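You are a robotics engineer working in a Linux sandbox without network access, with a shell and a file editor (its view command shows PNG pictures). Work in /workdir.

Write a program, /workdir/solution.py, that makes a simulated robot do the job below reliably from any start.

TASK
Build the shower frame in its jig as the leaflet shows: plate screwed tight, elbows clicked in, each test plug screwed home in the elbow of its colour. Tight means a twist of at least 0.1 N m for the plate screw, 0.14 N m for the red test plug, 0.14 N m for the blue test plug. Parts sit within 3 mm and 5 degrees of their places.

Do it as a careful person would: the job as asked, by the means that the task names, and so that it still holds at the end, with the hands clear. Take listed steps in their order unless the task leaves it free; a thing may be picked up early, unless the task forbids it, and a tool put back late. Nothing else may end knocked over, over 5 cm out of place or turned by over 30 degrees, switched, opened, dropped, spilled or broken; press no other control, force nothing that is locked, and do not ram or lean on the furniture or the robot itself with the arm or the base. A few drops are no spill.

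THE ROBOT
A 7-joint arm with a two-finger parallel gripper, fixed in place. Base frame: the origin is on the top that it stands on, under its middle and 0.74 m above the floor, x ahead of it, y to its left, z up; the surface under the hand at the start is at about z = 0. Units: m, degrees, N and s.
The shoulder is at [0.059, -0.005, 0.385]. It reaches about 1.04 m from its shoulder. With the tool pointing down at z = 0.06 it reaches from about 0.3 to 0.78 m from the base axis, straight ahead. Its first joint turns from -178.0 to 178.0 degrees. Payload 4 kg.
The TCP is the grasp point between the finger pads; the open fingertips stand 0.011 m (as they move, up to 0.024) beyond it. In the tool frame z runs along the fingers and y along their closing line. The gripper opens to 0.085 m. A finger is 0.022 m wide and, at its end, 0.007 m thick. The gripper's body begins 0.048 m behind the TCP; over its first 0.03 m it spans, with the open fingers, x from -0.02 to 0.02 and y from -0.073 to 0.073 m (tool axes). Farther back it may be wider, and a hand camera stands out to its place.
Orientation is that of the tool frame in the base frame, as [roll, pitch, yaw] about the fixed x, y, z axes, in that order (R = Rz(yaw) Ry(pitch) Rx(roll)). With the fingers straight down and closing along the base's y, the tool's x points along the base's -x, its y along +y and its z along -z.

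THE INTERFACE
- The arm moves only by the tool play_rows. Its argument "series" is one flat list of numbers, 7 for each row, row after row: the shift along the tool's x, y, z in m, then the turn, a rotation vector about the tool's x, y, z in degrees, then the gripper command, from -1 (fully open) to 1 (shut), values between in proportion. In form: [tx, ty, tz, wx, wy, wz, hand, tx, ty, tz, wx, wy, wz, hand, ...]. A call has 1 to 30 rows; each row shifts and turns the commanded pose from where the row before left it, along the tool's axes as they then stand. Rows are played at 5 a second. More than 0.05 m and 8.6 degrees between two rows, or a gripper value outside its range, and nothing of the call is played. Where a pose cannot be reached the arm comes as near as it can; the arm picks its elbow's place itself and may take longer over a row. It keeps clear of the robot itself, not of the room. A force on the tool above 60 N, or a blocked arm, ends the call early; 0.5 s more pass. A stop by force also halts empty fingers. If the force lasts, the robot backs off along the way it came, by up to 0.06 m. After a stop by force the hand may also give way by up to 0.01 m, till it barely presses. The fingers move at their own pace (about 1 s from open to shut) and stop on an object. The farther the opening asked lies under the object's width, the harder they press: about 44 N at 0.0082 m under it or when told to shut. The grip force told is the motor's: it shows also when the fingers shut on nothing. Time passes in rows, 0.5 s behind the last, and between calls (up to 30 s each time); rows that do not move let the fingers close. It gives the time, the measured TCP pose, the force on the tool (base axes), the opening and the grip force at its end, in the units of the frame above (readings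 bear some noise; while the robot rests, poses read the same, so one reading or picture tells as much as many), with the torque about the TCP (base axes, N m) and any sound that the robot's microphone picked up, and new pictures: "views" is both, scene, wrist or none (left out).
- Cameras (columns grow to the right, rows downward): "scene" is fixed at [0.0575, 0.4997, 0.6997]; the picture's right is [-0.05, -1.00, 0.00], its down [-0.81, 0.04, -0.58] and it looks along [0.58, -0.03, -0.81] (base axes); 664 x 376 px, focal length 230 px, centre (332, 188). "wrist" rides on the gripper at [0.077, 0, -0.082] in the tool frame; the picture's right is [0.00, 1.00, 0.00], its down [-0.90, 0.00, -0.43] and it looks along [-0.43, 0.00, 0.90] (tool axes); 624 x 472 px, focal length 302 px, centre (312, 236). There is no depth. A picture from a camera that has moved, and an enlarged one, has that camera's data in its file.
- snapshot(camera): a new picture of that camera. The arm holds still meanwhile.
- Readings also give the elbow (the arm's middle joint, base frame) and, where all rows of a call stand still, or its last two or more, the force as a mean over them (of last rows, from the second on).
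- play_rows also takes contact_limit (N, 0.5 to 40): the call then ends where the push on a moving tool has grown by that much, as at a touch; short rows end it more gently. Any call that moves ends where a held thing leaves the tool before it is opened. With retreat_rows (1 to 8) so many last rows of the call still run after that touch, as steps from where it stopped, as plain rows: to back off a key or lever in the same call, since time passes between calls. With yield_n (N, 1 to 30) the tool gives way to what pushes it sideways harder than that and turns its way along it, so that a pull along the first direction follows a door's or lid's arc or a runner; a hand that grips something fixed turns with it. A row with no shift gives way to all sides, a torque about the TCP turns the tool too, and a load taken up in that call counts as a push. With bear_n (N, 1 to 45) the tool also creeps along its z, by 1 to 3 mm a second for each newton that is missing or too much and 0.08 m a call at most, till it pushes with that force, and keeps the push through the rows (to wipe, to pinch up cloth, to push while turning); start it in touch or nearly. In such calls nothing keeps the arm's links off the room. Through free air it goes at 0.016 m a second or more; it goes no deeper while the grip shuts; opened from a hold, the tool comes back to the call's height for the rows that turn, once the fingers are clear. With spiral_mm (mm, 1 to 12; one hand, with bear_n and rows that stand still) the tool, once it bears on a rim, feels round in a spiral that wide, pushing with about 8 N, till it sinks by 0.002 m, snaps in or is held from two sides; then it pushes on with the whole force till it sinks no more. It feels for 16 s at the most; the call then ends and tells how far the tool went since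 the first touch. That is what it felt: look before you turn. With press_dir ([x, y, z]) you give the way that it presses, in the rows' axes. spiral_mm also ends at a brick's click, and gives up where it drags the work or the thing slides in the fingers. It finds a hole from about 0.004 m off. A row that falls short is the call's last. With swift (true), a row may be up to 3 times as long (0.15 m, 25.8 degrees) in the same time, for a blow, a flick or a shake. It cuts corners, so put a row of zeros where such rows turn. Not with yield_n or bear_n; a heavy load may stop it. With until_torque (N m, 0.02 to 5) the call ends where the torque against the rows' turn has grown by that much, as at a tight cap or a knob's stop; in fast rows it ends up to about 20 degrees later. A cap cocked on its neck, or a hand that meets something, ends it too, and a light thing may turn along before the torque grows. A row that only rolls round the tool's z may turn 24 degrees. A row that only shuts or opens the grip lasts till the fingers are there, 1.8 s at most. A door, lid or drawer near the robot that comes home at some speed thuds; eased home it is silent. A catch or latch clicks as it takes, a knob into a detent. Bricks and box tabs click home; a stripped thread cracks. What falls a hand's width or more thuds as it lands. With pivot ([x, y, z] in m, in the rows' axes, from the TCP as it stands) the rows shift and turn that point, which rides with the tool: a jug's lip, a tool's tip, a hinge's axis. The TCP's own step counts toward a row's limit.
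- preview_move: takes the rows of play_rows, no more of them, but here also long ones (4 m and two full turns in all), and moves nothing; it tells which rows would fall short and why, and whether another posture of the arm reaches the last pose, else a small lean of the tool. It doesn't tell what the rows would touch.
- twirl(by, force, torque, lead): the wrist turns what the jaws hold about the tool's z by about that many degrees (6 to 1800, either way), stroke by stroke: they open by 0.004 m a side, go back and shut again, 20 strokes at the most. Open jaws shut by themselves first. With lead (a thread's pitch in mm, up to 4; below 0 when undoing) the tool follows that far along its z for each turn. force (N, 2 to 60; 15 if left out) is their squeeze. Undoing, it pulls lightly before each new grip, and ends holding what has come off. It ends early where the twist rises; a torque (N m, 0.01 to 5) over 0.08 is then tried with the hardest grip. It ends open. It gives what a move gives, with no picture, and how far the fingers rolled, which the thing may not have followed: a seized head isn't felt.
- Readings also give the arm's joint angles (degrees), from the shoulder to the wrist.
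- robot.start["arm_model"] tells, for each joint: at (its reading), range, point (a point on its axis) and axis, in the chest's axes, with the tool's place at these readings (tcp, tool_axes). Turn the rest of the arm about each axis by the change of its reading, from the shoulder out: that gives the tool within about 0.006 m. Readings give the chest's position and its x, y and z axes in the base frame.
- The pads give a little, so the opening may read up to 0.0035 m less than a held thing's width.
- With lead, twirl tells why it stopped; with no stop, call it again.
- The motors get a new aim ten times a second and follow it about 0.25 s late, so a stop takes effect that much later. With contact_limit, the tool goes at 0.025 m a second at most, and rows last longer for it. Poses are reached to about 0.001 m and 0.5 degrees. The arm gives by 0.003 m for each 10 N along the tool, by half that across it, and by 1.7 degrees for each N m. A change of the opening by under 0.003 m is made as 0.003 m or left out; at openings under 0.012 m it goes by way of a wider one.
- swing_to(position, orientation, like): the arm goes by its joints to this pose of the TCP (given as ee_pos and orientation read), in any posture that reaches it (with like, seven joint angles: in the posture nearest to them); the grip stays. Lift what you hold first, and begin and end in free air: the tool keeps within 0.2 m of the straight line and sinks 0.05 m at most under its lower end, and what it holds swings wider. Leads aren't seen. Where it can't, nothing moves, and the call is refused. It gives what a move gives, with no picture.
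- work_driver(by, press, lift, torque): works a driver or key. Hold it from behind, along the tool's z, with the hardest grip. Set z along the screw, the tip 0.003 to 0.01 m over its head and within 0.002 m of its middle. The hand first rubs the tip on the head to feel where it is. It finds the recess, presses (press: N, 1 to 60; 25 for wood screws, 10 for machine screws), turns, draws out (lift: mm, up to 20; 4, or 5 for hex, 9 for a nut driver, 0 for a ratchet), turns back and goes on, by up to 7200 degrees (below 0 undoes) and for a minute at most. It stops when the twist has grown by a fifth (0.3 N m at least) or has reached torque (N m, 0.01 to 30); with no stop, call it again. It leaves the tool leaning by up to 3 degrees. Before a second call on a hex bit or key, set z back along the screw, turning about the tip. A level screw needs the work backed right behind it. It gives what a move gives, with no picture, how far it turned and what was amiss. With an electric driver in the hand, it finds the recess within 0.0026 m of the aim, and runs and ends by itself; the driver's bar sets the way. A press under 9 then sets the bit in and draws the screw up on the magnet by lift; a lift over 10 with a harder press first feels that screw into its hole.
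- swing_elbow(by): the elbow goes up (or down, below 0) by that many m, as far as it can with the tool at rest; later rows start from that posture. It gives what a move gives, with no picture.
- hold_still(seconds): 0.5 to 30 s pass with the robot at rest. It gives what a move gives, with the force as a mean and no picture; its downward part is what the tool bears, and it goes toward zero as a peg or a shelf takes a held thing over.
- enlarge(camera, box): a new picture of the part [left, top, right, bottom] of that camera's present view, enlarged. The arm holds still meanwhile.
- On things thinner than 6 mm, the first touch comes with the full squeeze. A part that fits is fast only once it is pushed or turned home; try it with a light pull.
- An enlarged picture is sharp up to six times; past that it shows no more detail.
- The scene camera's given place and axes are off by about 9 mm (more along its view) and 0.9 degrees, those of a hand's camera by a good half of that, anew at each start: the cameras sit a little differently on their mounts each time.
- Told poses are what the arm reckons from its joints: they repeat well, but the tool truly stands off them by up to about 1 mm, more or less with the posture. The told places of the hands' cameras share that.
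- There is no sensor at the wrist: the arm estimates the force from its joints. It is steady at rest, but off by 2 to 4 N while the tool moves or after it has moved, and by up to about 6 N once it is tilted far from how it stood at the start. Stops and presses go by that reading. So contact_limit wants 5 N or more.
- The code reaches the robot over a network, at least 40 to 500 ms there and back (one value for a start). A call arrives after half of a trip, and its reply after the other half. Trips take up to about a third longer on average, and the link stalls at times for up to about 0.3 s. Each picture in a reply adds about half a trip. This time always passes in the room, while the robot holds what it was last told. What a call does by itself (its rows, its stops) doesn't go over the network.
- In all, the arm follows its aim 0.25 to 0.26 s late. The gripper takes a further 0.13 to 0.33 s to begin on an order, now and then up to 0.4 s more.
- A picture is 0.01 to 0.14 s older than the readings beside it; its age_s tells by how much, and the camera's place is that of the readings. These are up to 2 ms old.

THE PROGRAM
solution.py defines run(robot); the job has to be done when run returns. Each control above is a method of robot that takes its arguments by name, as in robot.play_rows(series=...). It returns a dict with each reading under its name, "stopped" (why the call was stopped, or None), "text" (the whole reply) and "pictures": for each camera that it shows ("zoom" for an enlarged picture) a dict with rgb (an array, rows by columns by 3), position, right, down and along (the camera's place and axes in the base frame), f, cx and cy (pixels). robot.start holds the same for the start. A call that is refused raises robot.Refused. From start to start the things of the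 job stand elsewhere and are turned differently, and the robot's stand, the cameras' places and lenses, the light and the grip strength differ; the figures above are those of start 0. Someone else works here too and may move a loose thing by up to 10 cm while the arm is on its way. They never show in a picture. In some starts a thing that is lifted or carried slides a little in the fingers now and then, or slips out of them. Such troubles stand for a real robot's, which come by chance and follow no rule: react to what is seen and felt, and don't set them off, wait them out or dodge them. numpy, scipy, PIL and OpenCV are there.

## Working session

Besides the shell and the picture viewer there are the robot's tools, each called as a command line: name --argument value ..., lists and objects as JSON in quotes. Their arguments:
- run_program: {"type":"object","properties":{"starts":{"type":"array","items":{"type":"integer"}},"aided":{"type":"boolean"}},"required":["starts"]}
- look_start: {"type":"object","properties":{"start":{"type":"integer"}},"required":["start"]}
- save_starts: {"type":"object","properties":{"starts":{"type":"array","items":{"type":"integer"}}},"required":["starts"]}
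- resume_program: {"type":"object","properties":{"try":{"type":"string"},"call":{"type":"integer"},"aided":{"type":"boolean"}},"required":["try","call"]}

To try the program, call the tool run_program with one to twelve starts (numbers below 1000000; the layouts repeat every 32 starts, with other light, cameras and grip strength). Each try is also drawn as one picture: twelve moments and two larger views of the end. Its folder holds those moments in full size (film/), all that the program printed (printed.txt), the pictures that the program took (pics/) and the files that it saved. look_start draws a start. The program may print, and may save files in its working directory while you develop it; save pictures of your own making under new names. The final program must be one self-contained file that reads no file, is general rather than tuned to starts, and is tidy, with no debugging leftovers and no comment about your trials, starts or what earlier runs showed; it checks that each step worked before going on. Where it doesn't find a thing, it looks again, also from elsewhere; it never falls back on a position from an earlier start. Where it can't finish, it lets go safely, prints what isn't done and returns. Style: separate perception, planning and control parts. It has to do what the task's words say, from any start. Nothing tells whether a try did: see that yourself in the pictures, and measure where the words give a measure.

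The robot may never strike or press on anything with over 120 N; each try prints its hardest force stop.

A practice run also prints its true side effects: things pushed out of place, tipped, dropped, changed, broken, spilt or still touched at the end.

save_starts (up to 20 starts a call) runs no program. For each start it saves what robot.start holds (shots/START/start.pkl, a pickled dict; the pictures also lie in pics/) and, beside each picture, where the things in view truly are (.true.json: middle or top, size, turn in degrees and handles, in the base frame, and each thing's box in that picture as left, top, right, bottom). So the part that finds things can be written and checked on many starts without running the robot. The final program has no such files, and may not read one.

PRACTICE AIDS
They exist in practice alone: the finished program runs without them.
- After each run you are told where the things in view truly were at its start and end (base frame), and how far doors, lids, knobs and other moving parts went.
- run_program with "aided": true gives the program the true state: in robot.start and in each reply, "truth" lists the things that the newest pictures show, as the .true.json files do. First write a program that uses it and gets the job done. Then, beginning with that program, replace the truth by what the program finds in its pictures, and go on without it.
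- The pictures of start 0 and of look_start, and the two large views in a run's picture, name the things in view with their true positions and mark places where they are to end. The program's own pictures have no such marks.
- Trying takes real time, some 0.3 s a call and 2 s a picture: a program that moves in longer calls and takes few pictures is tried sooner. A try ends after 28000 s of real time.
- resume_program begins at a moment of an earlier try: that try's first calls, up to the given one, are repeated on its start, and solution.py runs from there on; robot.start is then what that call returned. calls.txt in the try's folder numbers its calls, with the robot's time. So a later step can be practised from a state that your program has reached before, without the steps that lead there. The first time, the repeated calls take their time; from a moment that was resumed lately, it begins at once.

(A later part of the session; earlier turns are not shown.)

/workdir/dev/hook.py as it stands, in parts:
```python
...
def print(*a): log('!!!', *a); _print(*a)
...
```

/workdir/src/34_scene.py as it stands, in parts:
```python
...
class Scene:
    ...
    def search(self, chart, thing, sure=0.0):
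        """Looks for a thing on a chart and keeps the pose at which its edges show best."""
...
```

run_program --starts '[185,186,187,188,189,190,191,192,193,194]'

```text
start 185: the program ran to its end; ended at 1964 s after 938 calls; force stops 0; side effects: none; picture: runs/052_start185/film.png
truly, at the start (base frame, m): housed stud middle [0.391, 0.689, 0.032], turned -123.0 degrees; housed stud middle [0.246, -0.01, 0.032], turned 0.0 degrees; drilled noggin middle [0.289, 0.538, 0.016], turned 1.0 degrees; clip noggin middle [0.167, 0.44, 0.029], turned -3.0 degrees; mixer plate middle [0.482, 0.336, 0.01], turned -95.0 degrees; plate screw middle [0.435, 0.028, 0.004], turned -1.0 degrees; red elbow tail middle [0.309, -0.169, 0.02], turned -88.0 degrees; red test plug middle [0.565, -0.067, 0.019], turned 81.0 degrees; plate screw middle [0.449, -0.137, 0.004], turned -121.0 degrees; blue elbow tail middle [0.268, -0.089, 0.02], turned -84.0 degrees; blue test plug middle [0.582, -0.185, 0.019], turned 16.0 degrees; leaflet middle [0.634, 0.215, 0.133], turned -90.0 degrees
truly, at the end (base frame, m): housed stud middle [0.296, 0.35, 0.047], turned 180.0 degrees; housed stud middle [0.295, 0.08, 0.047], turned 0.0 degrees; drilled noggin middle [0.356, 0.215, 0.062], turned 90.0 degrees; clip noggin middle [0.236, 0.214, 0.075], turned 90.0 degrees; mixer plate middle [0.355, 0.215, 0.088], turned -90.0 degrees; plate screw middle [0.355, 0.19, 0.075], turned 36.0 degrees; red elbow tail middle [0.275, 0.29, 0.101], turned -90.0 degrees; red test plug middle [0.356, 0.29, 0.129], turned 0.0 degrees; plate screw middle [0.356, 0.24, 0.075], turned -141.0 degrees; blue elbow tail middle [0.274, 0.139, 0.101], turned -90.0 degrees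; blue test plug middle [0.355, 0.14, 0.129], turned 0.0 degrees; leaflet middle [0.634, 0.215, 0.133], turned -90.0 degrees
first plate screw in its insert: the first plate screw has left the fingers
the shower frame is built

start 186: the program ran to its end; ended at 1672 s after 900 calls; force stops 0; side effects: none; picture: runs/052_start186/film.png
truly, at the start (base frame, m): housed stud middle [0.239, 0.38, 0.032], turned 9.0 degrees; housed stud middle [0.198, -0.271, 0.032], turned -10.0 degrees; drilled noggin middle [0.405, 0.283, 0.016], turned -2.0 degrees; clip noggin middle [0.289, 0.19, 0.029], turned 3.0 degrees; mixer plate middle [0.46, 0.033, 0.01], turned -84.0 degrees; red elbow tail middle [0.232, -0.417, 0.02], turned -99.0 degrees; red test plug middle [0.423, -0.296, 0.019], turned -16.0 degrees; blue elbow tail middle [0.286, -0.345, 0.02], turned -91.0 degrees; blue test plug middle [0.444, -0.39, 0.019], turned 80.0 degrees
truly, at the end (base frame, m): housed stud middle [0.296, 0.1, 0.047], turned 0.0 degrees; housed stud middle [0.295, -0.17, 0.047], turned 0.0 degrees; drilled noggin middle [0.356, -0.035, 0.062], turned -90.0 degrees; clip noggin middle [0.236, -0.035, 0.075], turned -90.0 degrees; mixer plate middle [0.356, -0.034, 0.088], turned -91.0 degrees; plate screw middle [0.356, -0.01, 0.075], turned -84.0 degrees; red elbow tail middle [0.275, 0.04, 0.101], turned -90.0 degrees; red test plug middle [0.356, 0.041, 0.129], turned 0.0 degrees; plate screw middle [0.356, -0.06, 0.075], turned -87.0 degrees; blue elbow tail middle [0.274, -0.11, 0.101], turned -89.0 degrees; blue test plug middle [0.355, -0.109, 0.129], turned 91.0 degrees; leaflet middle [0.637, -0.034, 0.133], turned -89.0 degrees
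the shower frame is built

start 187: the program ran to its end; ended at 1758 s after 901 calls; force stops 0; side effects: none; picture: runs/052_start187/film.png
truly, at the start (base frame, m): housed stud middle [0.199, 0.714, 0.032], turned -114.0 degrees; housed stud middle [0.294, -0.004, 0.032], turned -2.0 degrees; drilled noggin middle [0.241, 0.56, 0.016], turned -1.0 degrees; clip noggin middle [0.222, 0.427, 0.029], turned 8.0 degrees; mixer plate middle [0.477, 0.261, 0.01], turned -93.0 degrees; plate screw middle [0.441, 0.077, 0.004], turned -152.0 degrees; red elbow tail middle [0.279, -0.154, 0.02], turned -104.0 degrees; red test plug middle [0.283, -0.071, 0.019], turned 168.0 degrees; plate screw middle [0.401, -0.106, 0.004], turned -152.0 degrees; blue elbow tail middle [0.513, -0.25, 0.02], turned 80.0 degrees; blue test plug middle [0.444, -0.164, 0.019], turned 125.0 degrees; leaflet middle [0.631, 0.21, 0.133], turned -90.0 degrees
truly, at the end (base frame, m): housed stud middle [0.296, 0.35, 0.047], turned 180.0 degrees; housed stud middle [0.296, 0.08, 0.047], turned 0.0 degrees; drilled noggin middle [0.356, 0.216, 0.062], turned 90.0 degrees; clip noggin middle [0.236, 0.215, 0.075], turned 90.0 degrees; mixer plate middle [0.356, 0.214, 0.088], turned -88.0 degrees; plate screw middle [0.356, 0.191, 0.075], turned 32.0 degrees; red elbow tail middle [0.273, 0.29, 0.101], turned -91.0 degrees; red test plug middle [0.354, 0.289, 0.129], turned -180.0 degrees; plate screw middle [0.356, 0.241, 0.075], turned 32.0 degrees; blue elbow tail middle [0.277, 0.14, 0.101], turned -91.0 degrees; blue test plug middle [0.358, 0.139, 0.129], turned 120.0 degrees; leaflet middle [0.631, 0.21, 0.133], turned -90.0 degrees
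first plate screw run down: the fingers don't get down round the first plate screw
the shower frame is built

start 188: the program ran to its end; ended at 1602 s after 853 calls; force stops 0; side effects: none; picture: runs/052_start188/film.png
truly, at the start (base frame, m): housed stud middle [0.311, 0.581, 0.032], turned 39.0 degrees; housed stud middle [0.579, -0.234, 0.032], turned 71.0 degrees; drilled noggin middle [0.441, 0.437, 0.016], turned 177.0 degrees; clip noggin middle [0.313, 0.343, 0.029], turned -5.0 degrees; mixer plate middle [0.473, 0.183, 0.01], turned -97.0 degrees; red elbow tail middle [0.216, -0.279, 0.02], turned -90.0 degrees; red test plug middle [0.474, -0.136, 0.019], turned 145.0 degrees; blue elbow tail middle [0.181, -0.174, 0.02], turned -99.0 degrees; blue test plug middle [0.35, -0.113, 0.019], turned -51.0 degrees; leaflet middle [0.634, 0.115, 0.133], turned -90.0 degrees
truly, at the end (base frame, m): housed stud middle [0.296, 0.25, 0.047], turned 0.0 degrees; housed stud middle [0.296, -0.02, 0.047], turned 180.0 degrees; drilled noggin middle [0.356, 0.114, 0.062], turned -90.0 degrees; clip noggin middle [0.236, 0.115, 0.075], turned -90.0 degrees; mixer plate middle [0.356, 0.113, 0.088], turned -90.0 degrees; plate screw middle [0.356, 0.139, 0.075], turned -105.0 degrees; red elbow tail middle [0.276, 0.189, 0.101], turned -91.0 degrees; red test plug middle [0.357, 0.188, 0.129], turned 149.0 degrees; plate screw middle [0.356, 0.089, 0.075], turned 65.0 degrees; blue elbow tail middle [0.275, 0.039, 0.101], turned -91.0 degrees; blue test plug middle [0.356, 0.038, 0.129], turned -60.0 degrees; leaflet middle [0.634, 0.115, 0.133], turned -90.0 degrees
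the shower frame is built

start 189: the program ran to its end; ended at 2319 s after 1106 calls; force stops 0; side effects: none; picture: runs/052_start189/film.png
truly, at the start (base frame, m): housed stud middle [0.382, 0.621, 0.032], turned -53.0 degrees; housed stud middle [0.346, -0.118, 0.032], turned 8.0 degrees; drilled noggin middle [0.255, 0.437, 0.016], turned 11.0 degrees; clip noggin middle [0.351, 0.333, 0.029], turned -3.0 degrees; mixer plate middle [0.468, 0.171, 0.01], turned -83.0 degrees; plate screw middle [0.509, 0.006, 0.004], turned 101.0 degrees; red elbow tail middle [0.278, -0.257, 0.02], turned -95.0 degrees; red test plug middle [0.43, -0.197, 0.019], turned -55.0 degrees; plate screw middle [0.484, -0.099, 0.004], turned -74.0 degrees; blue elbow tail middle [0.269, -0.195, 0.02], turned -90.0 degrees; blue test plug middle [0.467, -0.258, 0.019], turned 169.0 degrees; leaflet middle [0.634, 0.115, 0.133], turned -90.0 degrees
truly, at the end (base frame, m): housed stud middle [0.295, 0.251, 0.047], turned -180.0 degrees; housed stud middle [0.295, -0.019, 0.047], turned 0.0 degrees; drilled noggin middle [0.355, 0.116, 0.062], turned 90.0 degrees; clip noggin middle [0.235, 0.115, 0.075], turned -90.0 degrees; mixer plate middle [0.355, 0.115, 0.088], turned -91.0 degrees; plate screw middle [0.355, 0.141, 0.075], turned 99.0 degrees; red elbow tail middle [0.275, 0.19, 0.101], turned -90.0 degrees; red test plug middle [0.356, 0.19, 0.129], turned -30.0 degrees; plate screw middle [0.355, 0.091, 0.075], turned -102.0 degrees; blue elbow tail middle [0.273, 0.04, 0.101], turned -90.0 degrees; blue test plug middle [0.354, 0.04, 0.129], turned 180.0 degrees; leaflet middle [0.635, 0.115, 0.133], turned -90.0 degrees
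first plate screw in its insert: the first plate screw has left the fingers
first plate screw in its insert: the fingers met something on their way down to the first plate screw
first plate screw in its insert: the fingers closed to 0 mm on the first plate screw
the shower frame is built

start 190: the program ran to its end; ended at 1840 s after 866 calls; force stops 0; side effects: none; picture: runs/052_start190/film.png
truly, at the start (base frame, m): housed stud middle [0.58, 0.378, 0.032], turned 94.0 degrees; housed stud middle [0.199, -0.228, 0.032], turned -35.0 degrees; drilled noggin middle [0.568, 0.202, 0.016], turned -44.0 degrees; clip noggin middle [0.459, 0.199, 0.029], turned -49.0 degrees; mixer plate middle [0.502, -0.097, 0.01], turned -132.0 degrees; red elbow tail middle [0.01, -0.257, 0.02], turned -136.0 degrees; red test plug middle [0.244, -0.384, 0.019], turned 26.0 degrees; blue elbow tail middle [0.074, -0.227, 0.02], turned -127.0 degrees; blue test plug middle [0.233, -0.478, 0.019], turned 47.0 degrees; leaflet middle [0.568, -0.252, 0.133], turned -135.0 degrees
truly, at the end (base frame, m): housed stud middle [0.422, 0.074, 0.047], turned -45.0 degrees; housed stud middle [0.23, -0.116, 0.047], turned -45.0 degrees; drilled noggin middle [0.369, -0.063, 0.062], turned 45.0 degrees; clip noggin middle [0.283, 0.021, 0.075], turned 45.0 degrees; mixer plate middle [0.368, -0.063, 0.088], turned -136.0 degrees; plate screw middle [0.351, -0.08, 0.075], turned -10.0 degrees; red elbow tail middle [0.364, 0.047, 0.101], turned -135.0 degrees; red test plug middle [0.422, -0.01, 0.129], turned 90.0 degrees; plate screw middle [0.386, -0.045, 0.075], turned 23.0 degrees; blue elbow tail middle [0.257, -0.058, 0.101], turned -134.0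 degrees; blue test plug middle [0.315, -0.115, 0.129], turned 90.0 degrees; leaflet middle [0.568, -0.252, 0.133], turned -135.0 degrees
the shower frame is built

start 191: the program ran to its end; ended at 2005 s after 965 calls; force stops 0; side effects: none; picture: runs/052_start191/film.png
truly, at the start (base frame, m): housed stud middle [0.306, 0.624, 0.032], turned 21.0 degrees; housed stud middle [0.276, -0.068, 0.032], turned -11.0 degrees; drilled noggin middle [0.348, 0.501, 0.016], turned 1.0 degrees; clip noggin middle [0.347, 0.418, 0.029], turned 1.0 degrees; mixer plate middle [0.488, 0.236, 0.01], turned -90.0 degrees; red elbow tail middle [0.34, -0.208, 0.02], turned 85.0 degrees; red test plug middle [0.512, -0.113, 0.019], turned 162.0 degrees; plate screw middle [0.466, -0.039, 0.004], turned 72.0 degrees; blue elbow tail middle [0.269, -0.145, 0.02], turned -90.0 degrees; blue test plug middle [0.588, -0.189, 0.019], turned 51.0 degrees
truly, at the end (base frame, m): housed stud middle [0.296, 0.301, 0.047], turned 0.0 degrees; housed stud middle [0.295, 0.031, 0.047], turned 0.0 degrees; drilled noggin middle [0.356, 0.165, 0.062], turned 90.0 degrees; clip noggin middle [0.235, 0.165, 0.075], turned 90.0 degrees; mixer plate middle [0.356, 0.164, 0.087], turned -91.0 degrees; plate screw middle [0.356, 0.19, 0.075], turned 44.0 degrees; red elbow tail middle [0.276, 0.24, 0.101], turned -90.0 degrees; red test plug middle [0.357, 0.239, 0.129], turned 150.0 degrees; plate screw middle [0.355, 0.14, 0.075], turned 56.0 degrees; blue elbow tail middle [0.274, 0.09, 0.101], turned -90.0 degrees; blue test plug middle [0.355, 0.089, 0.129], turned 0.0 degrees; leaflet middle [0.634, 0.165, 0.133], turned -90.0 degrees
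the shower frame is built

start 192: the program ran to its end; ended at 2127 s after 1034 calls; force stops 0; side effects: none; picture: runs/052_start192/film.png
truly, at the start (base frame, m): housed stud middle [0.274, 0.603, 0.032], turned -19.0 degrees; housed stud middle [0.362, -0.053, 0.032], turned -180.0 degrees; drilled noggin middle [0.423, 0.498, 0.016], turned 1.0 degrees; clip noggin middle [0.234, 0.396, 0.029], turned 174.0 degrees; mixer plate middle [0.467, 0.236, 0.01], turned -97.0 degrees; plate screw middle [0.569, -0.085, 0.004], turned -20.0 degrees; red elbow tail middle [0.206, -0.218, 0.02], turned -88.0 degrees; red test plug middle [0.39, -0.211, 0.019], turned -92.0 degrees; plate screw middle [0.429, -0.133, 0.004], turned -22.0 degrees; blue elbow tail middle [0.214, -0.143, 0.02], turned -99.0 degrees; blue test plug middle [0.475, -0.167, 0.019], turned -16.0 degrees; leaflet middle [0.623, 0.16, 0.133], turned -90.0 degrees
truly, at the end (base frame, m): housed stud middle [0.296, 0.3, 0.047], turned 0.0 degrees; housed stud middle [0.295, 0.03, 0.047], turned 180.0 degrees; drilled noggin middle [0.355, 0.164, 0.062], turned 90.0 degrees; clip noggin middle [0.235, 0.165, 0.075], turned -90.0 degrees; mixer plate middle [0.355, 0.164, 0.088], turned -90.0 degrees; plate screw middle [0.355, 0.139, 0.075], turned -39.0 degrees; red elbow tail middle [0.275, 0.239, 0.101], turned -90.0 degrees; red test plug middle [0.356, 0.239, 0.129], turned -31.0 degrees; plate screw middle [0.355, 0.189, 0.075], turned 41.0 degrees; blue elbow tail middle [0.274, 0.09, 0.101], turned -91.0 degrees; blue test plug middle [0.355, 0.089, 0.129], turned -1.0 degrees; leaflet middle [0.623, 0.16, 0.133], turned -90.0 degrees
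second plate screw in its insert: the second plate screw isn't where it was seen
second plate screw in its insert: found no way to take the second plate screw
the shower frame is built

start 193: the program ran to its end; ended at 1849 s after 910 calls; force stops 0; side effects: none; picture: runs/052_start193/film.png
truly, at the start (base frame, m): housed stud middle [0.343, 0.677, 0.032], turned 63.0 degrees; housed stud middle [0.313, -0.054, 0.032], turned -6.0 degrees; drilled noggin middle [0.352, 0.501, 0.016], turned -4.0 degrees; clip noggin middle [0.323, 0.392, 0.029], turned 4.0 degrees; mixer plate middle [0.479, 0.231, 0.01], turned -80.0 degrees; red elbow tail middle [0.168, -0.22, 0.02], turned -93.0 degrees; red test plug middle [0.456, -0.254, 0.019], turned -168.0 degrees; blue elbow tail middle [0.275, -0.145, 0.02], turned -102.0 degrees; blue test plug middle [0.599, -0.166, 0.019], turned 107.0 degrees
truly, at the end (base frame, m): housed stud middle [0.296, 0.299, 0.047], turned 0.0 degrees; housed stud middle [0.295, 0.029, 0.047], turned 0.0 degrees; drilled noggin middle [0.356, 0.164, 0.062], turned 90.0 degrees; clip noggin middle [0.235, 0.164, 0.075], turned -90.0 degrees; mixer plate middle [0.355, 0.164, 0.088], turned -91.0 degrees; plate screw middle [0.356, 0.189, 0.075], turned 33.0 degrees; red elbow tail middle [0.275, 0.24, 0.101], turned -90.0 degrees; red test plug middle [0.356, 0.239, 0.129], turned 179.0 degrees; plate screw middle [0.355, 0.139, 0.075], turned 64.0 degrees; blue elbow tail middle [0.273, 0.089, 0.101], turned -90.0 degrees; blue test plug middle [0.354, 0.089, 0.129], turned 120.0 degrees; leaflet middle [0.634, 0.165, 0.133], turned -90.0 degrees
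the shower frame is built

start 194: the program ran to its end; ended at 1821 s after 912 calls; force stops 0; side effects: none; picture: runs/052_start194/film.png
truly, at the start (base frame, m): housed stud middle [0.078, 0.391, 0.032], turned -147.0 degrees; housed stud middle [0.47, -0.155, 0.032], turned 39.0 degrees; drilled noggin middle [0.224, 0.379, 0.016], turned 40.0 degrees; clip noggin middle [0.239, 0.267, 0.029], turned -133.0 degrees; mixer plate middle [0.454, 0.213, 0.01], turned -52.0 degrees; plate screw middle [0.748, 0.038, 0.004], turned -133.0 degrees; red elbow tail middle [0.582, -0.28, 0.02], turned -48.0 degrees; red test plug middle [0.732, -0.085, 0.019], turned -139.0 degrees; plate screw middle [0.654, -0.07, 0.004], turned 126.0 degrees; blue elbow tail middle [0.555, -0.196, 0.02], turned -57.0 degrees; blue test plug middle [0.816, -0.068, 0.019], turned 157.0 degrees; leaflet middle [0.615, 0.282, 0.133], turned -45.0 degrees; orange screwdriver middle [0.779, -0.25, 0.015], turned 39.0 degrees
truly, at the end (base frame, m): housed stud middle [0.28, 0.139, 0.047], turned -135.0 degrees; housed stud middle [0.471, -0.052, 0.047], turned 45.0 degrees; drilled noggin middle [0.418, 0.086, 0.062], turned -45.0 degrees; clip noggin middle [0.332, 0.001, 0.075], turned 135.0 degrees; mixer plate middle [0.419, 0.086, 0.087], turned -45.0 degrees; plate screw middle [0.435, 0.068, 0.075], turned -83.0 degrees; red elbow tail middle [0.309, 0.083, 0.101], turned -45.0 degrees; red test plug middle [0.366, 0.14, 0.129], turned 180.0 degrees; plate screw middle [0.4, 0.103, 0.075], turned -88.0 degrees; blue elbow tail middle [0.414, -0.024, 0.101], turned -46.0 degrees; blue test plug middle [0.472, 0.032, 0.129], turned 151.0 degrees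; leaflet middle [0.615, 0.282, 0.133], turned -45.0 degrees
the shower frame is built
```

```bash
cd /workdir && cp solution.py dev/good_052.py && cp -r src /tmp/src_052 && ls runs/052_start187 runs/052_start187/film && head -c 600 runs/052_start187/calls.txt && ls runs/052_start187/pics | wc -l
```

```text
runs/052_start187:
calls.txt
film
film.png
pics
printed.txt
solution.py

runs/052_start187/film:
00_0s.png
01_65s.png
02_108s.png
03_209s.png
04_303s.png
05_433s.png
06_596s.png
07_820s.png
08_1063s.png
09_1312s.png
10_1534s.png
11_1758s.png
1 1.2 s play_rows
2 4.3 s swing_to
3 7.4 s swing_to
4 7.5 s snapshot
5 9.8 s swing_to
6 9.9 s snapshot
7 13.3 s swing_to
8 13.4 s snapshot
9 15.9 s swing_to
10 16.0 s snapshot
11 18.7 s swing_to
12 18.8 s snapshot
13 21.4 s swing_to
14 21.4 s snapshot
15 32.8 s swing_to
16 32.9 s snapshot
17 35.2 s swing_to
18 35.3 s snapshot
19 37.7 s swing_to
20 37.8 s snapshot
21 41.1 s swing_to
22 41.2 s snapshot
23 43.2 s swing_to
24 43.3 s snapshot
25 45.5 s swing_to
26 45.6 s snapshot
27 64.7 s swing_to
28 64.8 s snapshot
29 67.1 s swing_to
30 67.2 s snapshot
31 68.8 s play_rows
32 70.7 s swing_to
33 72364
```

View /workdir/runs/052_start187/film.png

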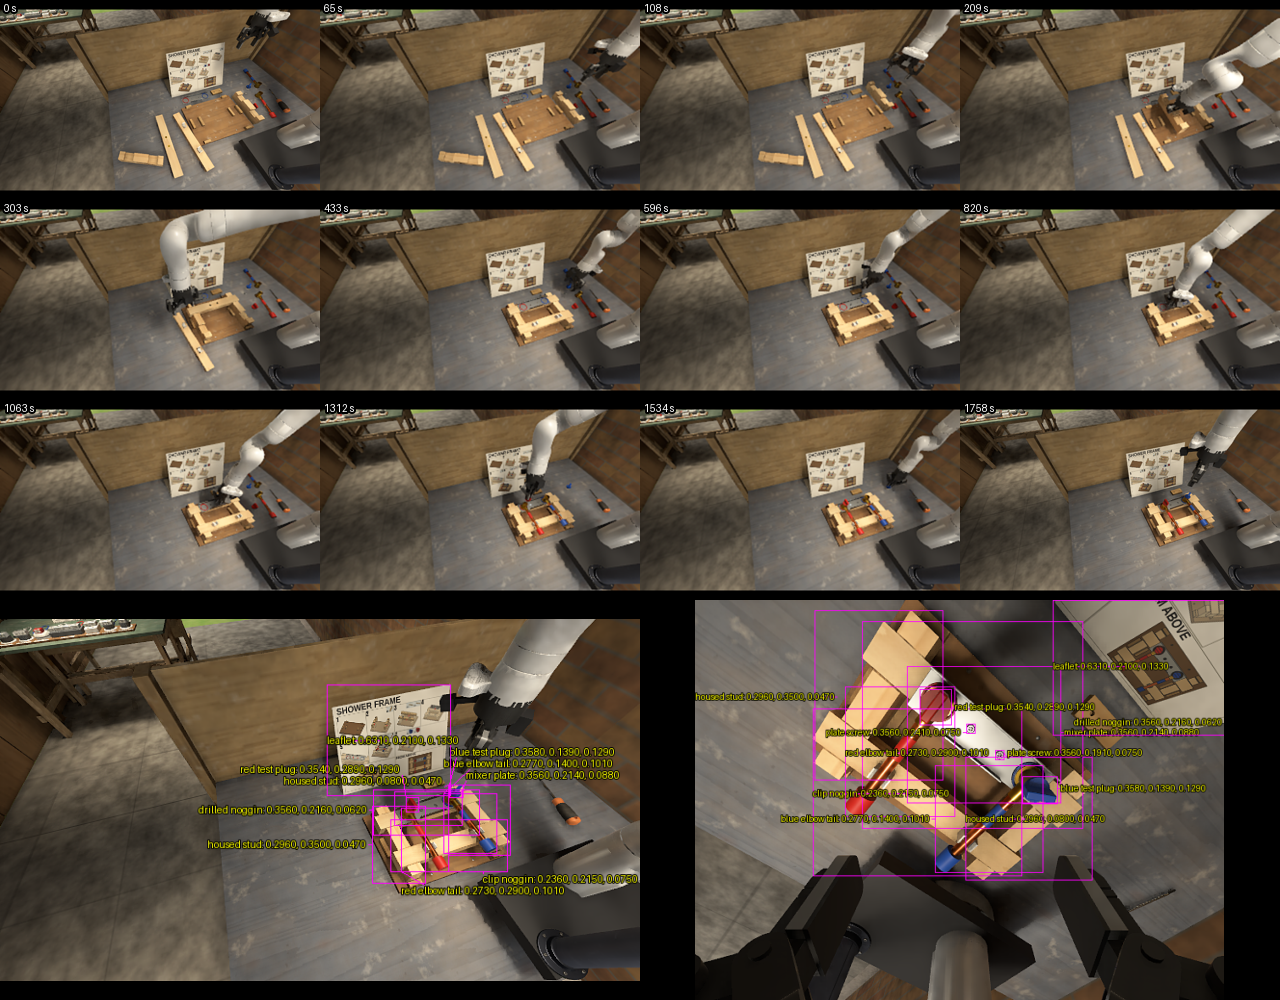

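```bash
cd /workdir && ls pics | head; ls runs | head -12; ls runs/00[1-3]*/pics | head -40; ls /tmp/*.png | head -30
```

```text
004_start0
005_start0
006_start0
006_start2
007_start0
008_start0
009_start32
009_start34
009_start36
009_start53
010_start38
010_start42
/tmp/a.png
/tmp/b.png
/tmp/leaf.png
/tmp/sc0.png
/tmp/sc1.pngls: cannot access 'runs/00[1-3]*/pics': No such file or directory
```

View /tmp/leaf.png

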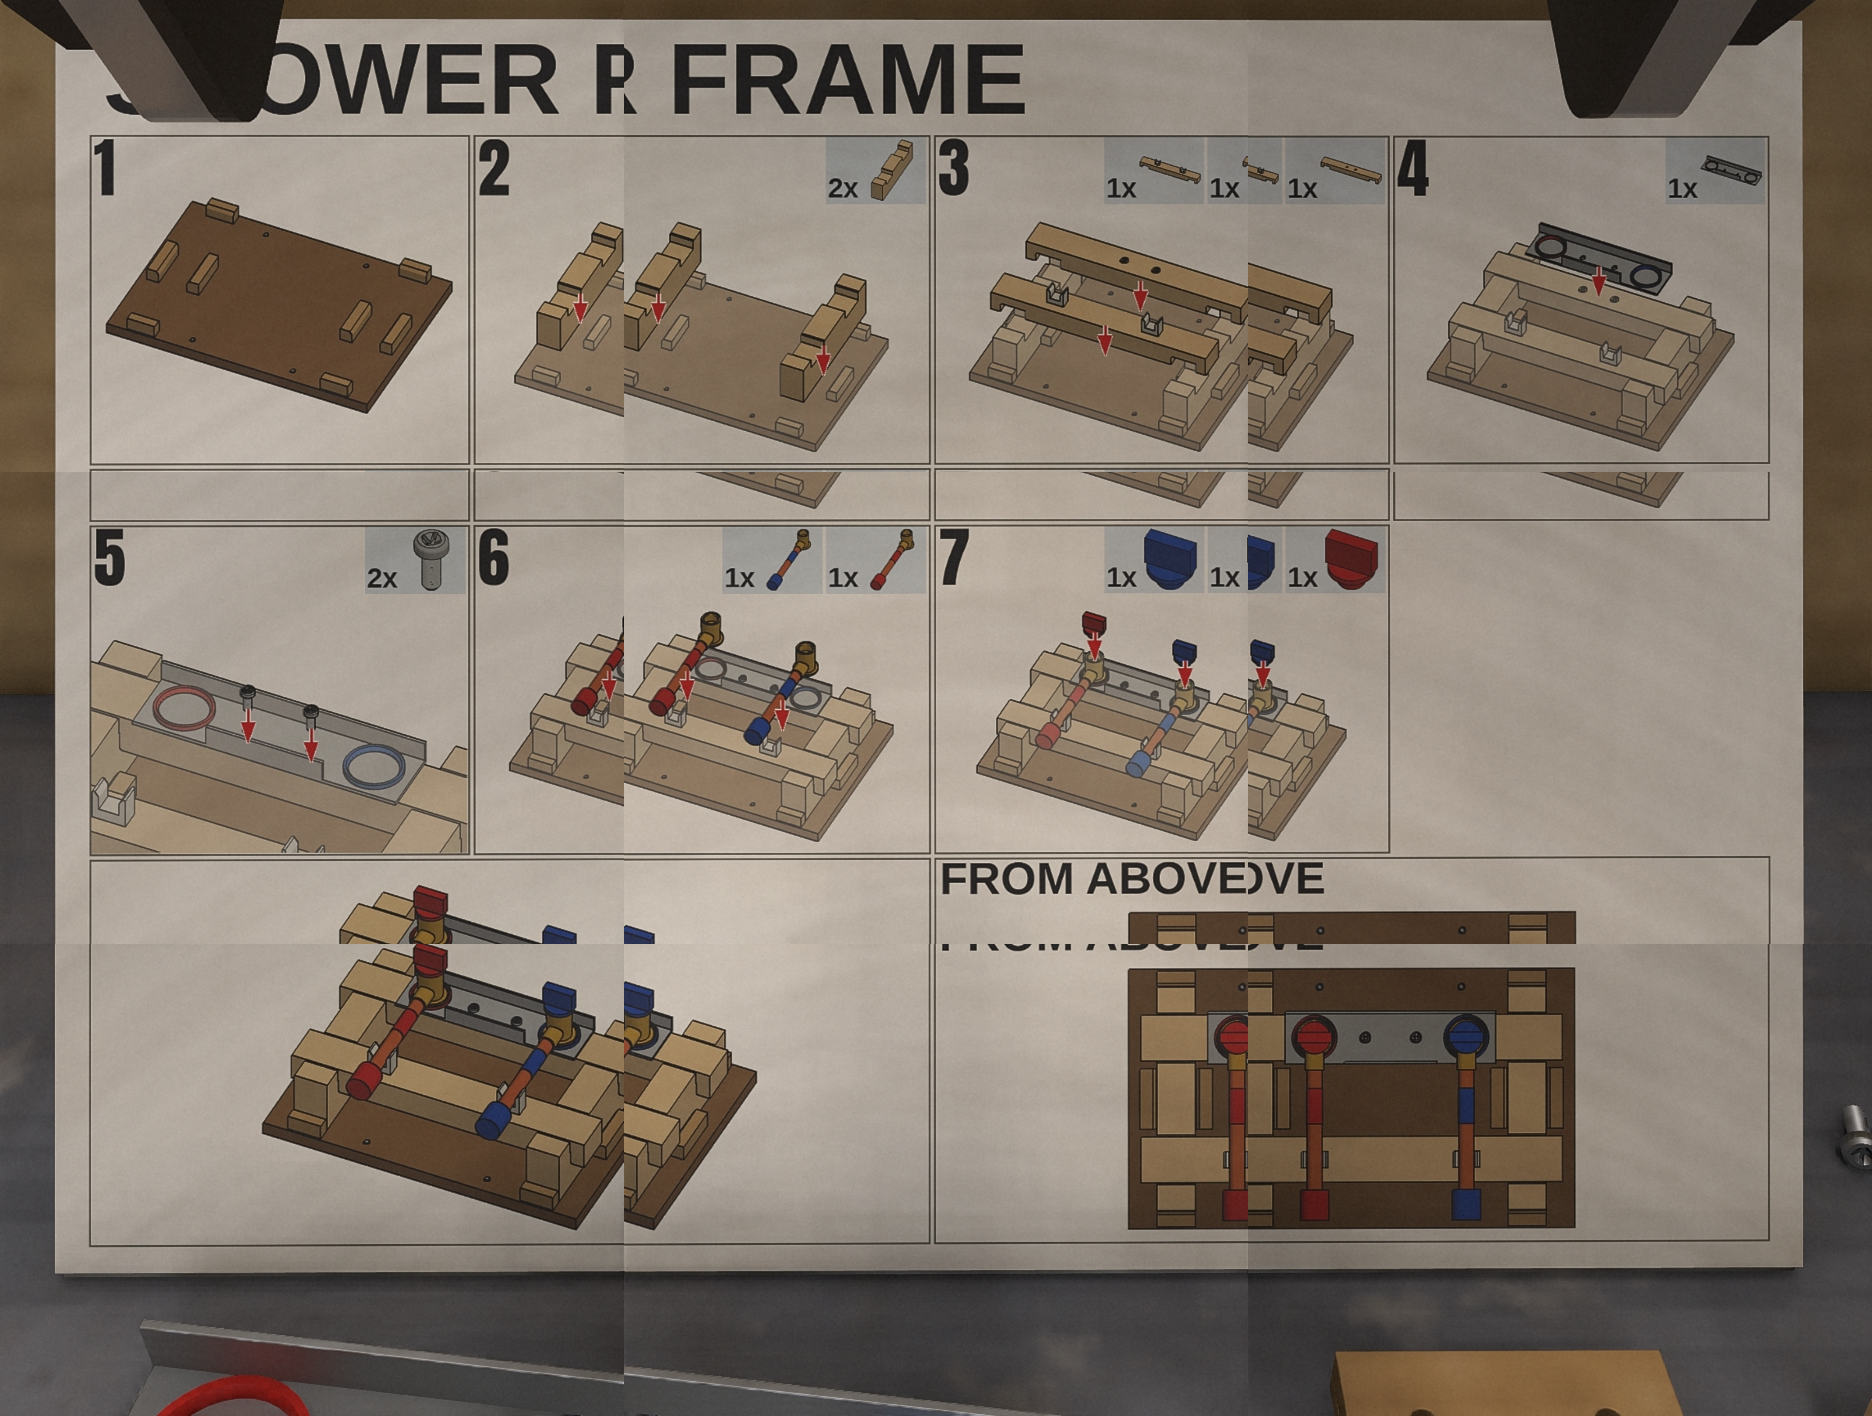

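```bash
cd /workdir && cat > dev/t51.py <<'E'
import sys,re,glob
for d in sorted(sum((glob.glob(f'/workdir/runs/{p}*') for p in sys.argv[1:]),[])):
    try: L=open(d+'/log.txt').read().split('\n')
    except: continue
    step=None; out=[]; fits=[]
    for l in L:
        if l.startswith('=== '): step=int(l.split()[1])
        m=re.search(r'^  truth .*mixer plate (\[.*?\]) (\S+) t',l)
        if m and step in (5,6,7,8,9,10,11,12,14,18): out.append(f'{step}:{float(m[2]):.0f}')
        m=re.search(r'refit mixer plate .* y(\S+) t',l)
        if m and step in (10,13,19): fits.append(f'{step}:{float(m[1]):.1f}')
    print(d[-12:],' '.join(out),'|',' '.join(fits))
E
python dev/t51.py 038 049; cat src/50_control.py
```

```text
038_start128 5:-90 6:-90 6:-90 7:-90 7:-90 7:-90 8:-90 9:-90 10:-90 11:-90 12:-90 14:-90 18:-91 | 10:-90.3 13:-90.3 19:-90.8
038_start129 5:-90 6:-90 6:-90 7:-90 7:-90 8:-90 9:-90 10:-90 11:-90 12:-90 14:-90 18:-90 | 10:-89.7 13:-89.8 19:-90.1
038_start130 5:-44 6:-44 6:-45 7:-45 7:-45 7:-45 8:-45 9:-44 10:-45 11:-45 12:-45 14:-45 18:-45 | 10:-43.6 10:-44.5 13:-44.6 19:-45.3
038_start131 5:-90 6:-90 6:-90 7:-90 7:-90 8:-90 9:-90 10:-90 11:-91 12:-91 14:-90 18:-91 | 10:-90.5 13:-90.7 19:-90.8
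038_start132 5:-90 6:-90 6:-90 7:-90 7:-90 8:-89 9:-91 10:-91 11:-91 12:-91 14:-90 18:-91 | 10:-90.5 13:-90.6 19:-91.0
038_start133 5:-90 6:-90 6:-90 7:-90 7:-90 8:-90 9:-90 10:-90 11:-90 12:-90 14:-90 18:-90 | 10:-90.0 13:-90.0 19:-90.2
038_start134 5:-90 6:-90 6:-90 7:-90 7:-90 8:-90 9:-90 10:-90 11:-90 12:-90 14:-90 18:-90 | 10:-90.0 13:-89.5 19:-89.9
038_start135 5:-90 6:-90 6:-90 7:-90 7:-90 8:-90 9:-90 10:-90 11:-90 12:-90 14:-90 18:-90 | 10:-90.0 10:-90.1 13:-90.1 19:-90.3
038_start136 5:-90 6:-90 6:-90 7:-90 7:-90 8:-90 9:-91 10:-90 11:-90 12:-90 14:-90 18:-90 | 10:-90.9 10:-90.0 13:-89.9 19:-90.3
038_start137 5:-90 6:-90 6:-90 7:-90 7:-90 8:-90 9:-90 10:-90 11:-89 12:-89 14:-89 18:-90 | 10:-90.1 13:-89.3 19:-89.8
038_start151 5:-90 6:-90 6:-90 7:-90 7:-90 8:-90 9:-89 10:-90 11:-90 12:-90 14:-90 18:-90 | 10:-89.2 10:-89.9 13:-90.2 19:-90.3
049_start167 5:-90 6:-90 6:-90 6:-90 6:-90 7:-90 7:-90 8:-88 9:-88 10:-90 11:-90 12:-90 14:-90 18:-90 | 10:-88.2 10:-89.9 13:-90.2 19:-90.3
049_start168 5:-90 6:-90 6:-90 7:-90 7:-90 8:-90 9:-90 10:-90 11:-90 12:-90 14:-90 18:-90 | 10:-89.7 13:-89.6 19:-90.1
049_start169 5:-90 6:-90 6:-87 7:-87 7:-90 8:-89 9:-89 10:-90 11:-91 12:-91 14:-91 18:-91 | 10:-88.7 10:-90.1 13:-91.1 19:-91.5
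049_start170 5:-90 6:-90 6:-90 7:-90 7:-89 8:-88 9:-88 10:-90 11:-90 12:-90 14:-90 18:-90 | 10:-88.3 10:-89.8 13:-89.8 19:-90.1
049_start171 5:-90 6:-90 6:-90 6:-90 7:-90 7:-90 8:-92 9:-91 10:-90 11:-90 12:-90 14:-90 18:-90 | 10:-91.4 10:-90.2 13:-90.2 19:-90.4
049_start172 5:-90 6:-90 6:-90 7:-90 7:-90 7:-90 | 
049_start173 5:-90 6:-90 6:-90 7:-90 7:-90 8:-90 9:-90 10:-90 11:-90 12:-90 14:-90 18:-91 | 10:-89.9 10:-90.0 13:-90.2 19:-90.6
049_start174 5:-85 5:-90 6:-90 6:-90 7:-90 7:-90 8:-89 9:-90 10:-90 11:-90 12:-90 14:-90 18:-90 | 10:-89.7 13:-89.7 19:-90.0
049_start175 5:-90 6:-90 6:-90 7:-90 7:-90 8:-90 9:-89 10:-90 11:-90 12:-90 14:-90 18:-90 | 10:-89.2 10:-90.1 13:-90.5 19:-90.4
049_start176 5:-90 6:-90 6:-90 7:-90 7:-90 8:-89 9:-91 10:-90 11:-90 12:-90 14:-90 18:-91 | 10:-90.8 10:-90.2 13:-90.3 19:-90.6


# =============================================================================
# Control: the arm, the fingers and the hand's camera
# =============================================================================

class Arm:
    """Turns poses into rows and keeps the newest readings."""

    def __init__(self, robot):
        self.robot = robot
        self.order, self.heard = -1.0, []
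        self._note(robot.start)
        self.aim = self.pose

    def follow(self, poses, rest=0, wary=True, **options):
        """Plays a row for each pose and then still rows. Tells whether the arm got through."""
        poses = list(poses)
        poses += (poses[-1:] or [self.aim]) * rest
        for first in range(0, len(poses), 30):
            series, chain = [], [self.aim]
            for pose in poses[first:first + 30]:
                step = inv(self.aim) @ pose
                along, about = step[:3, 3].round(4), np.degrees(rotvec(step)).round(2)
                self.aim = self.aim @ twist([*along, *np.radians(about)])
                series += [*along, *about, self.order]
                chain.append(self.aim)
            self._note(self.robot.play_rows(series=[float(v) for v in series], **options))
            if wary and "leant on" in self.reply["text"]:
                self.aim = nearest_on(chain, self.pose)
                passed = np.argmin([np.dot(gap(pose, self.aim), (1, MM)) for pose in chain])
                self.follow(paced([self.aim, *chain[passed::-1]], 0.03), wary=False)
                raise Trouble("the arm touched something and has backed off")
            distance, angle = gap(self.aim, self.pose)
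            if self.stopped or distance > 8 * MM or angle > 3:
                self.aim = self.pose if "measured one" in (self.stopped or "") else nearest_on(chain, self.pose)
                return False
        return True

    def move(self, goal, step=0.04, rest=0, **options):
        """Goes to a pose in a straight line."""
        return self.follow(paced([self.aim, goal], step), rest, **options)

    def swing(self, goal, joints):
        """Goes to a pose by the joints, into the posture nearest to the given one. Tells whether it got there."""
        angles = Rotation.from_matrix(goal[:3, :3]).as_euler("xyz", degrees=True)
        self.call("swing_to", position=goal[:3, 3].tolist(), orientation=angles.tolist(), like=joints.tolist())
        if self.stopped or gap(goal, self.pose)[0] > 8 * MM:
            return False
        self.aim = goal
        return True

    def roll(self, degrees, rate=22.5, rest=0, **options):
        """Turns the hand about its fingers, clockwise as seen from behind, by rate degrees a row at most."""
        count = max(1, int(np.ceil(abs(degrees) / rate)))
        return self.follow([self.aim @ turn(EZ, degrees * (i + 1) / count) for i in range(count)], rest, **options)

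    def bear(self, force):
        """Pushes along the fingers with a force for a moment."""
        self.call("play_rows", series=[0, 0, 0, 0, 0, 0, self.order] * 7, bear_n=force)

    def trust_readings(self):
        """At rest in free air, draws the reckoned aim towards the pose that is read."""
        share = np.clip(gap(self.aim, self.pose)[0] / (1.5 * MM), 0.25, 0.9)
        position = blend(self.aim, self.pose, share)[:3, 3]
        self.aim = blend(self.aim, self.pose, 0.3)
        self.aim[:3, 3] = position

    def settle(self, goal):
        """Goes to a pose in free air, a second time if it lands beside it."""
        for _ in range(3):
            self.move(goal, 0.008, rest=1)
            self.trust_readings()
            if np.hypot(*(goal - self.pose)[:2, 3]) < 0.7 * MM:
                return

    def grip(self, opening):
        order = float(np.clip(1 - 2 * opening / FULL_OPENING, -1, 1))
        if order != self.order or abs(opening - self.opening) > 2 * MM:
            self.order = order
            self.follow([], rest=1)

    def call(self, control, **arguments):
        """Uses a control that moves the arm by itself."""
        self._note(getattr(self.robot, control)(**arguments))
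        self.aim = self.pose

    def picture(self, box=None):
        reply = self.robot.snapshot(camera="wrist") if box is None else self.robot.enlarge(camera="wrist", box=box)
        self._listen(reply)
        return reply["pictures"]["wrist" if box is None else "zoom"]

    def _listen(self, reply):
        self.heard += re.findall("[a-z]+", str(reply.get("heard", "")))

    def _note(self, reply):
        self.reply = reply
        self.pose = shift(*reply["ee_pos"])
        self.pose[:3, :3] = Rotation.from_euler("xyz", reply["orientation"], degrees=True).as_matrix()
        self.opening, self.joints = reply["gripper_width"], np.array(reply["joint angles"], float)
        self.force = np.array(reply.get("mean force", reply["force"]))
        self.stopped = reply.get("stopped")
        self._listen(reply)


def nearest_on(chain, pose):
    """Where on a chain of commanded poses the arm has stopped, or its own pose if that is far off."""
    options = [blend(a, b, share) for a, b in zip(chain, chain[1:]) for share in np.linspace(0, 1, 9)]
    best = min(options, key=lambda option: np.dot(gap(option, pose), (1, MM)))
    return best if np.dot(gap(best, pose), (1, MM)) < 5 * MM else pose
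```

```bash
cd /workdir && cat dev/t18.py | head -40; grep -n "def screw_shape" -A14 src/20_parts.py; grep -n "def lying_screw" -A6 src/*.py | head -10;  grep -n "def stand_shape" -A8 src/20_parts.py; grep -n "def jig_shape" -A14 src/20_parts.py; grep -n "class Fit" -A14 src/30_perception.py; grep -n "^def fit" -A62 src/30_perception.py
```

```text
from fake import *
rng=np.random.default_rng(0)
def random_spot(sc,thing,rest,gap_=0.012):
    while True:
        p=flat(*(sc.jig.pose[:2,3]+rng.uniform((-0.05,-0.5),(0.36,0.5))),sc.level,rng.uniform(0,360))@rest
        if 0.3<np.hypot(*p[:2,3])<0.7 and all(distance_between(thing.shape,p,*b,0.05)>gap_ for b in sc.bodies(thing)): return p
if __name__=='__main__':
  for run in sys.argv[1:]:
    st,sc,pl=load_state(run,1); print(run)
    T=truth(int(run.split('start')[1])); scr=[t for t in T if t['name']=='plate screw']
    for s,t in zip(sc.screws,scr): s.pose=lying_screw(*t['centre'][:2],sc.level,t['yaw'])
    for s in sc.screws:
        if s.pose is None: s.pose=random_spot(sc,s,lying_screw(0,0,0,0))
    if any(t.pose is None for t in sc.things): print([t.name for t in sc.things if t.pose is None]); continue
    play(Fake(sc,pl,st),say=run=='033_start100')
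76:def screw_shape():
77-    """The head sits on z = 0 and the shank hangs below it."""
78-    shape = Shape(0.4).rod((0, 0), 5.42, 2, 0, 2.9).rod((0, 0), 2.85, 2, -15.2, 0, ())
79-    return shape.circle((0, 0, 4.15), 4.3).circle((0, 0, -16), 2.2)
80-
81-
82-def lying_screw(x, y, z, yaw):
83-    """The pose of a screw that rests on its head's rim and its tip, the head towards yaw."""
84-    return flat(x, y, z + 5.4 * MM, yaw) @ turn(EY, 79)
85-
86-
87-def bore_shape():
88-    """The mouth of a threaded insert."""
89-    return Shape(0.4).circle((0, 0, 0), 3.3)
90-
src/20_parts.py:82:def lying_screw(x, y, z, yaw):
src/20_parts.py-83-    """The pose of a screw that rests on its head's rim and its tip, the head towards yaw."""
src/20_parts.py-84-    return flat(x, y, z + 5.4 * MM, yaw) @ turn(EY, 79)
src/20_parts.py-85-
src/20_parts.py-86-
src/20_parts.py-87-def bore_shape():
src/20_parts.py-88-    """The mouth of a threaded insert."""
--
src/42_grasps.py:67:def lying_screw_grasps():
src/42_grasps.py-68-    """From above: across the head, or else roughly, closing in any direction on whatever comes between the pads."""
21:def stand_shape():
22-    """The block with two holes, in which a screw can be stood upright."""
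23-    shape = Shape(2).box((-40, 40), (-18, 18), (0, 15))
24-    return shape.circle((-22, 0, 15), 3.5, spacing=0.7).circle((22, 0, 15), 3.5, spacing=0.7)
25-
26-
27-def stud_shape():
28-    housing = [(24.5, 63), (23, 61.4), (23, 47), (-23, 47), (-23, 61.4), (-24.5, 63)]
29-    outline = [(-110, 0), (110, 0), (110, 63), *[(at + x, z) for at in (60, -60) for x, z in housing], (-110, 63)]
12:def jig_shape():
13-    shape = Shape(4).box((-128, 128), (-182, 182), (0, 15))
14-    for stud, s in itertools.product((-135, 135), SIDES):
15-        stop = [(0, 15), (0, 29), (3, 33), (16, 33), (16, 15)]
16-        shape.prism([(stud + s * (19.8 + a), z) for a, z in stop], 0, -30, 30)
17-        shape.prism([(s * (110.8 + a), z) for a, z in stop], 1, stud - 19, stud + 19)
18-    return shape
19-
20-
21-def stand_shape():
22-    """The block with two holes, in which a screw can be stood upright."""
23-    shape = Shape(2).box((-40, 40), (-18, 18), (0, 15))
24-    return shape.circle((-22, 0, 15), 3.5, spacing=0.7).circle((22, 0, 15), 3.5, spacing=0.7)
25-
26-
154:class Fit(collections.namedtuple("Fit", "pose support count")):
155-    @property
156-    def merit(self):
157-        """The support, made less if only a few edge points were in sight."""
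158-        return self.support * min(1, self.count / 170)
159-
160-
161-def gather_edges(shape, pose, views, frame, reach, others, free):
162-    """For each edge point in sight: its motion per change of the frame, nearby edges, and a pixel's size."""
163-    rows = []
164-    for view in views:
165-        eye = apply(inv(pose), view.pose[:3, 3])
166-        points, tangents = shape.outline_from(eye)
167-        seen = ~shape.hides(eye, points)
168-        points, tangents = apply(pose, points[seen]), tangents[seen] @ pose[:3, :3].T
206:def fit(shape, pose, views, slack, others=(), frame=None, free=False, effort=9000):
207-    """Moves a shape till its edges lie on those in the views.
208-
209-    slack tells how far it may be off: three shifts and three turns (degrees) in the frame, which is the
210-    shape's own unless given. The support is the share of the edge points in sight that found an edge.
211-    """
212-    frame = pose if frame is None else frame
213-    slack = np.r_[slack[:3], np.radians(slack[3:])]
214-    arms = apply(inv(frame) @ pose, np.vstack([shape.points, *[rod[0] for rod in shape.rods]]))
215-    levers = np.r_[1, 1, 1, [np.delete(np.abs(arms), i, 1).max() for i in range(3)]]
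216-    loose, total, window = slack > 0, np.zeros(6), slack.copy()
217-    for _ in range(6):
218-        place = frame @ twist(total)
219-        span = np.linalg.norm(window * levers)
220-        edges = gather_edges(shape, place @ inv(frame) @ pose, views, place, span + 1 * MM, others, free)
221-        if not edges:
222-            return Fit(pose, 0.0, 0)
223-        motion, offsets, strengths, pixel = edges
224-        fine = np.hypot(0.7 * pixel, 0.15 * MM)
225-        blur = max(np.median(fine), (window * levers).max() / 12)
226-        while np.prod(2 * grid_steps(window * levers, blur) + 1) > effort:
227-            blur *= 1.1
228-        change = search_grid(motion, offsets, strengths, window, levers, blur)
229-        for width in np.geomspace(blur, blur / 3, 6):
230-            width = np.maximum(fine, width)
231-            pull = strengths * np.exp(-0.5 * ((offsets - (motion @ change)[:, None]) / width[:, None]) ** 2)
232-            nearest = np.take_along_axis(offsets, pull.argmax(1)[:, None], 1)[:, 0]
233-            weights, prior = pull.max(1) / width ** 2 / 4, 1 / slack[loose] ** 2
234-            normal = motion[:, loose].T @ (motion[:, loose] * weights[:, None]) + np.diag(prior)
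235-            change[loose] = np.linalg.solve(normal, motion[:, loose].T @ (weights * nearest) - prior * total[loose])
236-        total += change
237-        if blur <= np.median(fine) and np.abs(change * levers).max() < np.median(fine):
238-            break
239-        window = np.minimum(window, (2.5 * blur if blur > np.median(fine) else 0) / levers)
240-    return Fit(frame @ twist(total) @ inv(frame) @ pose, float(pull.max(1).mean()), len(pixel))
```

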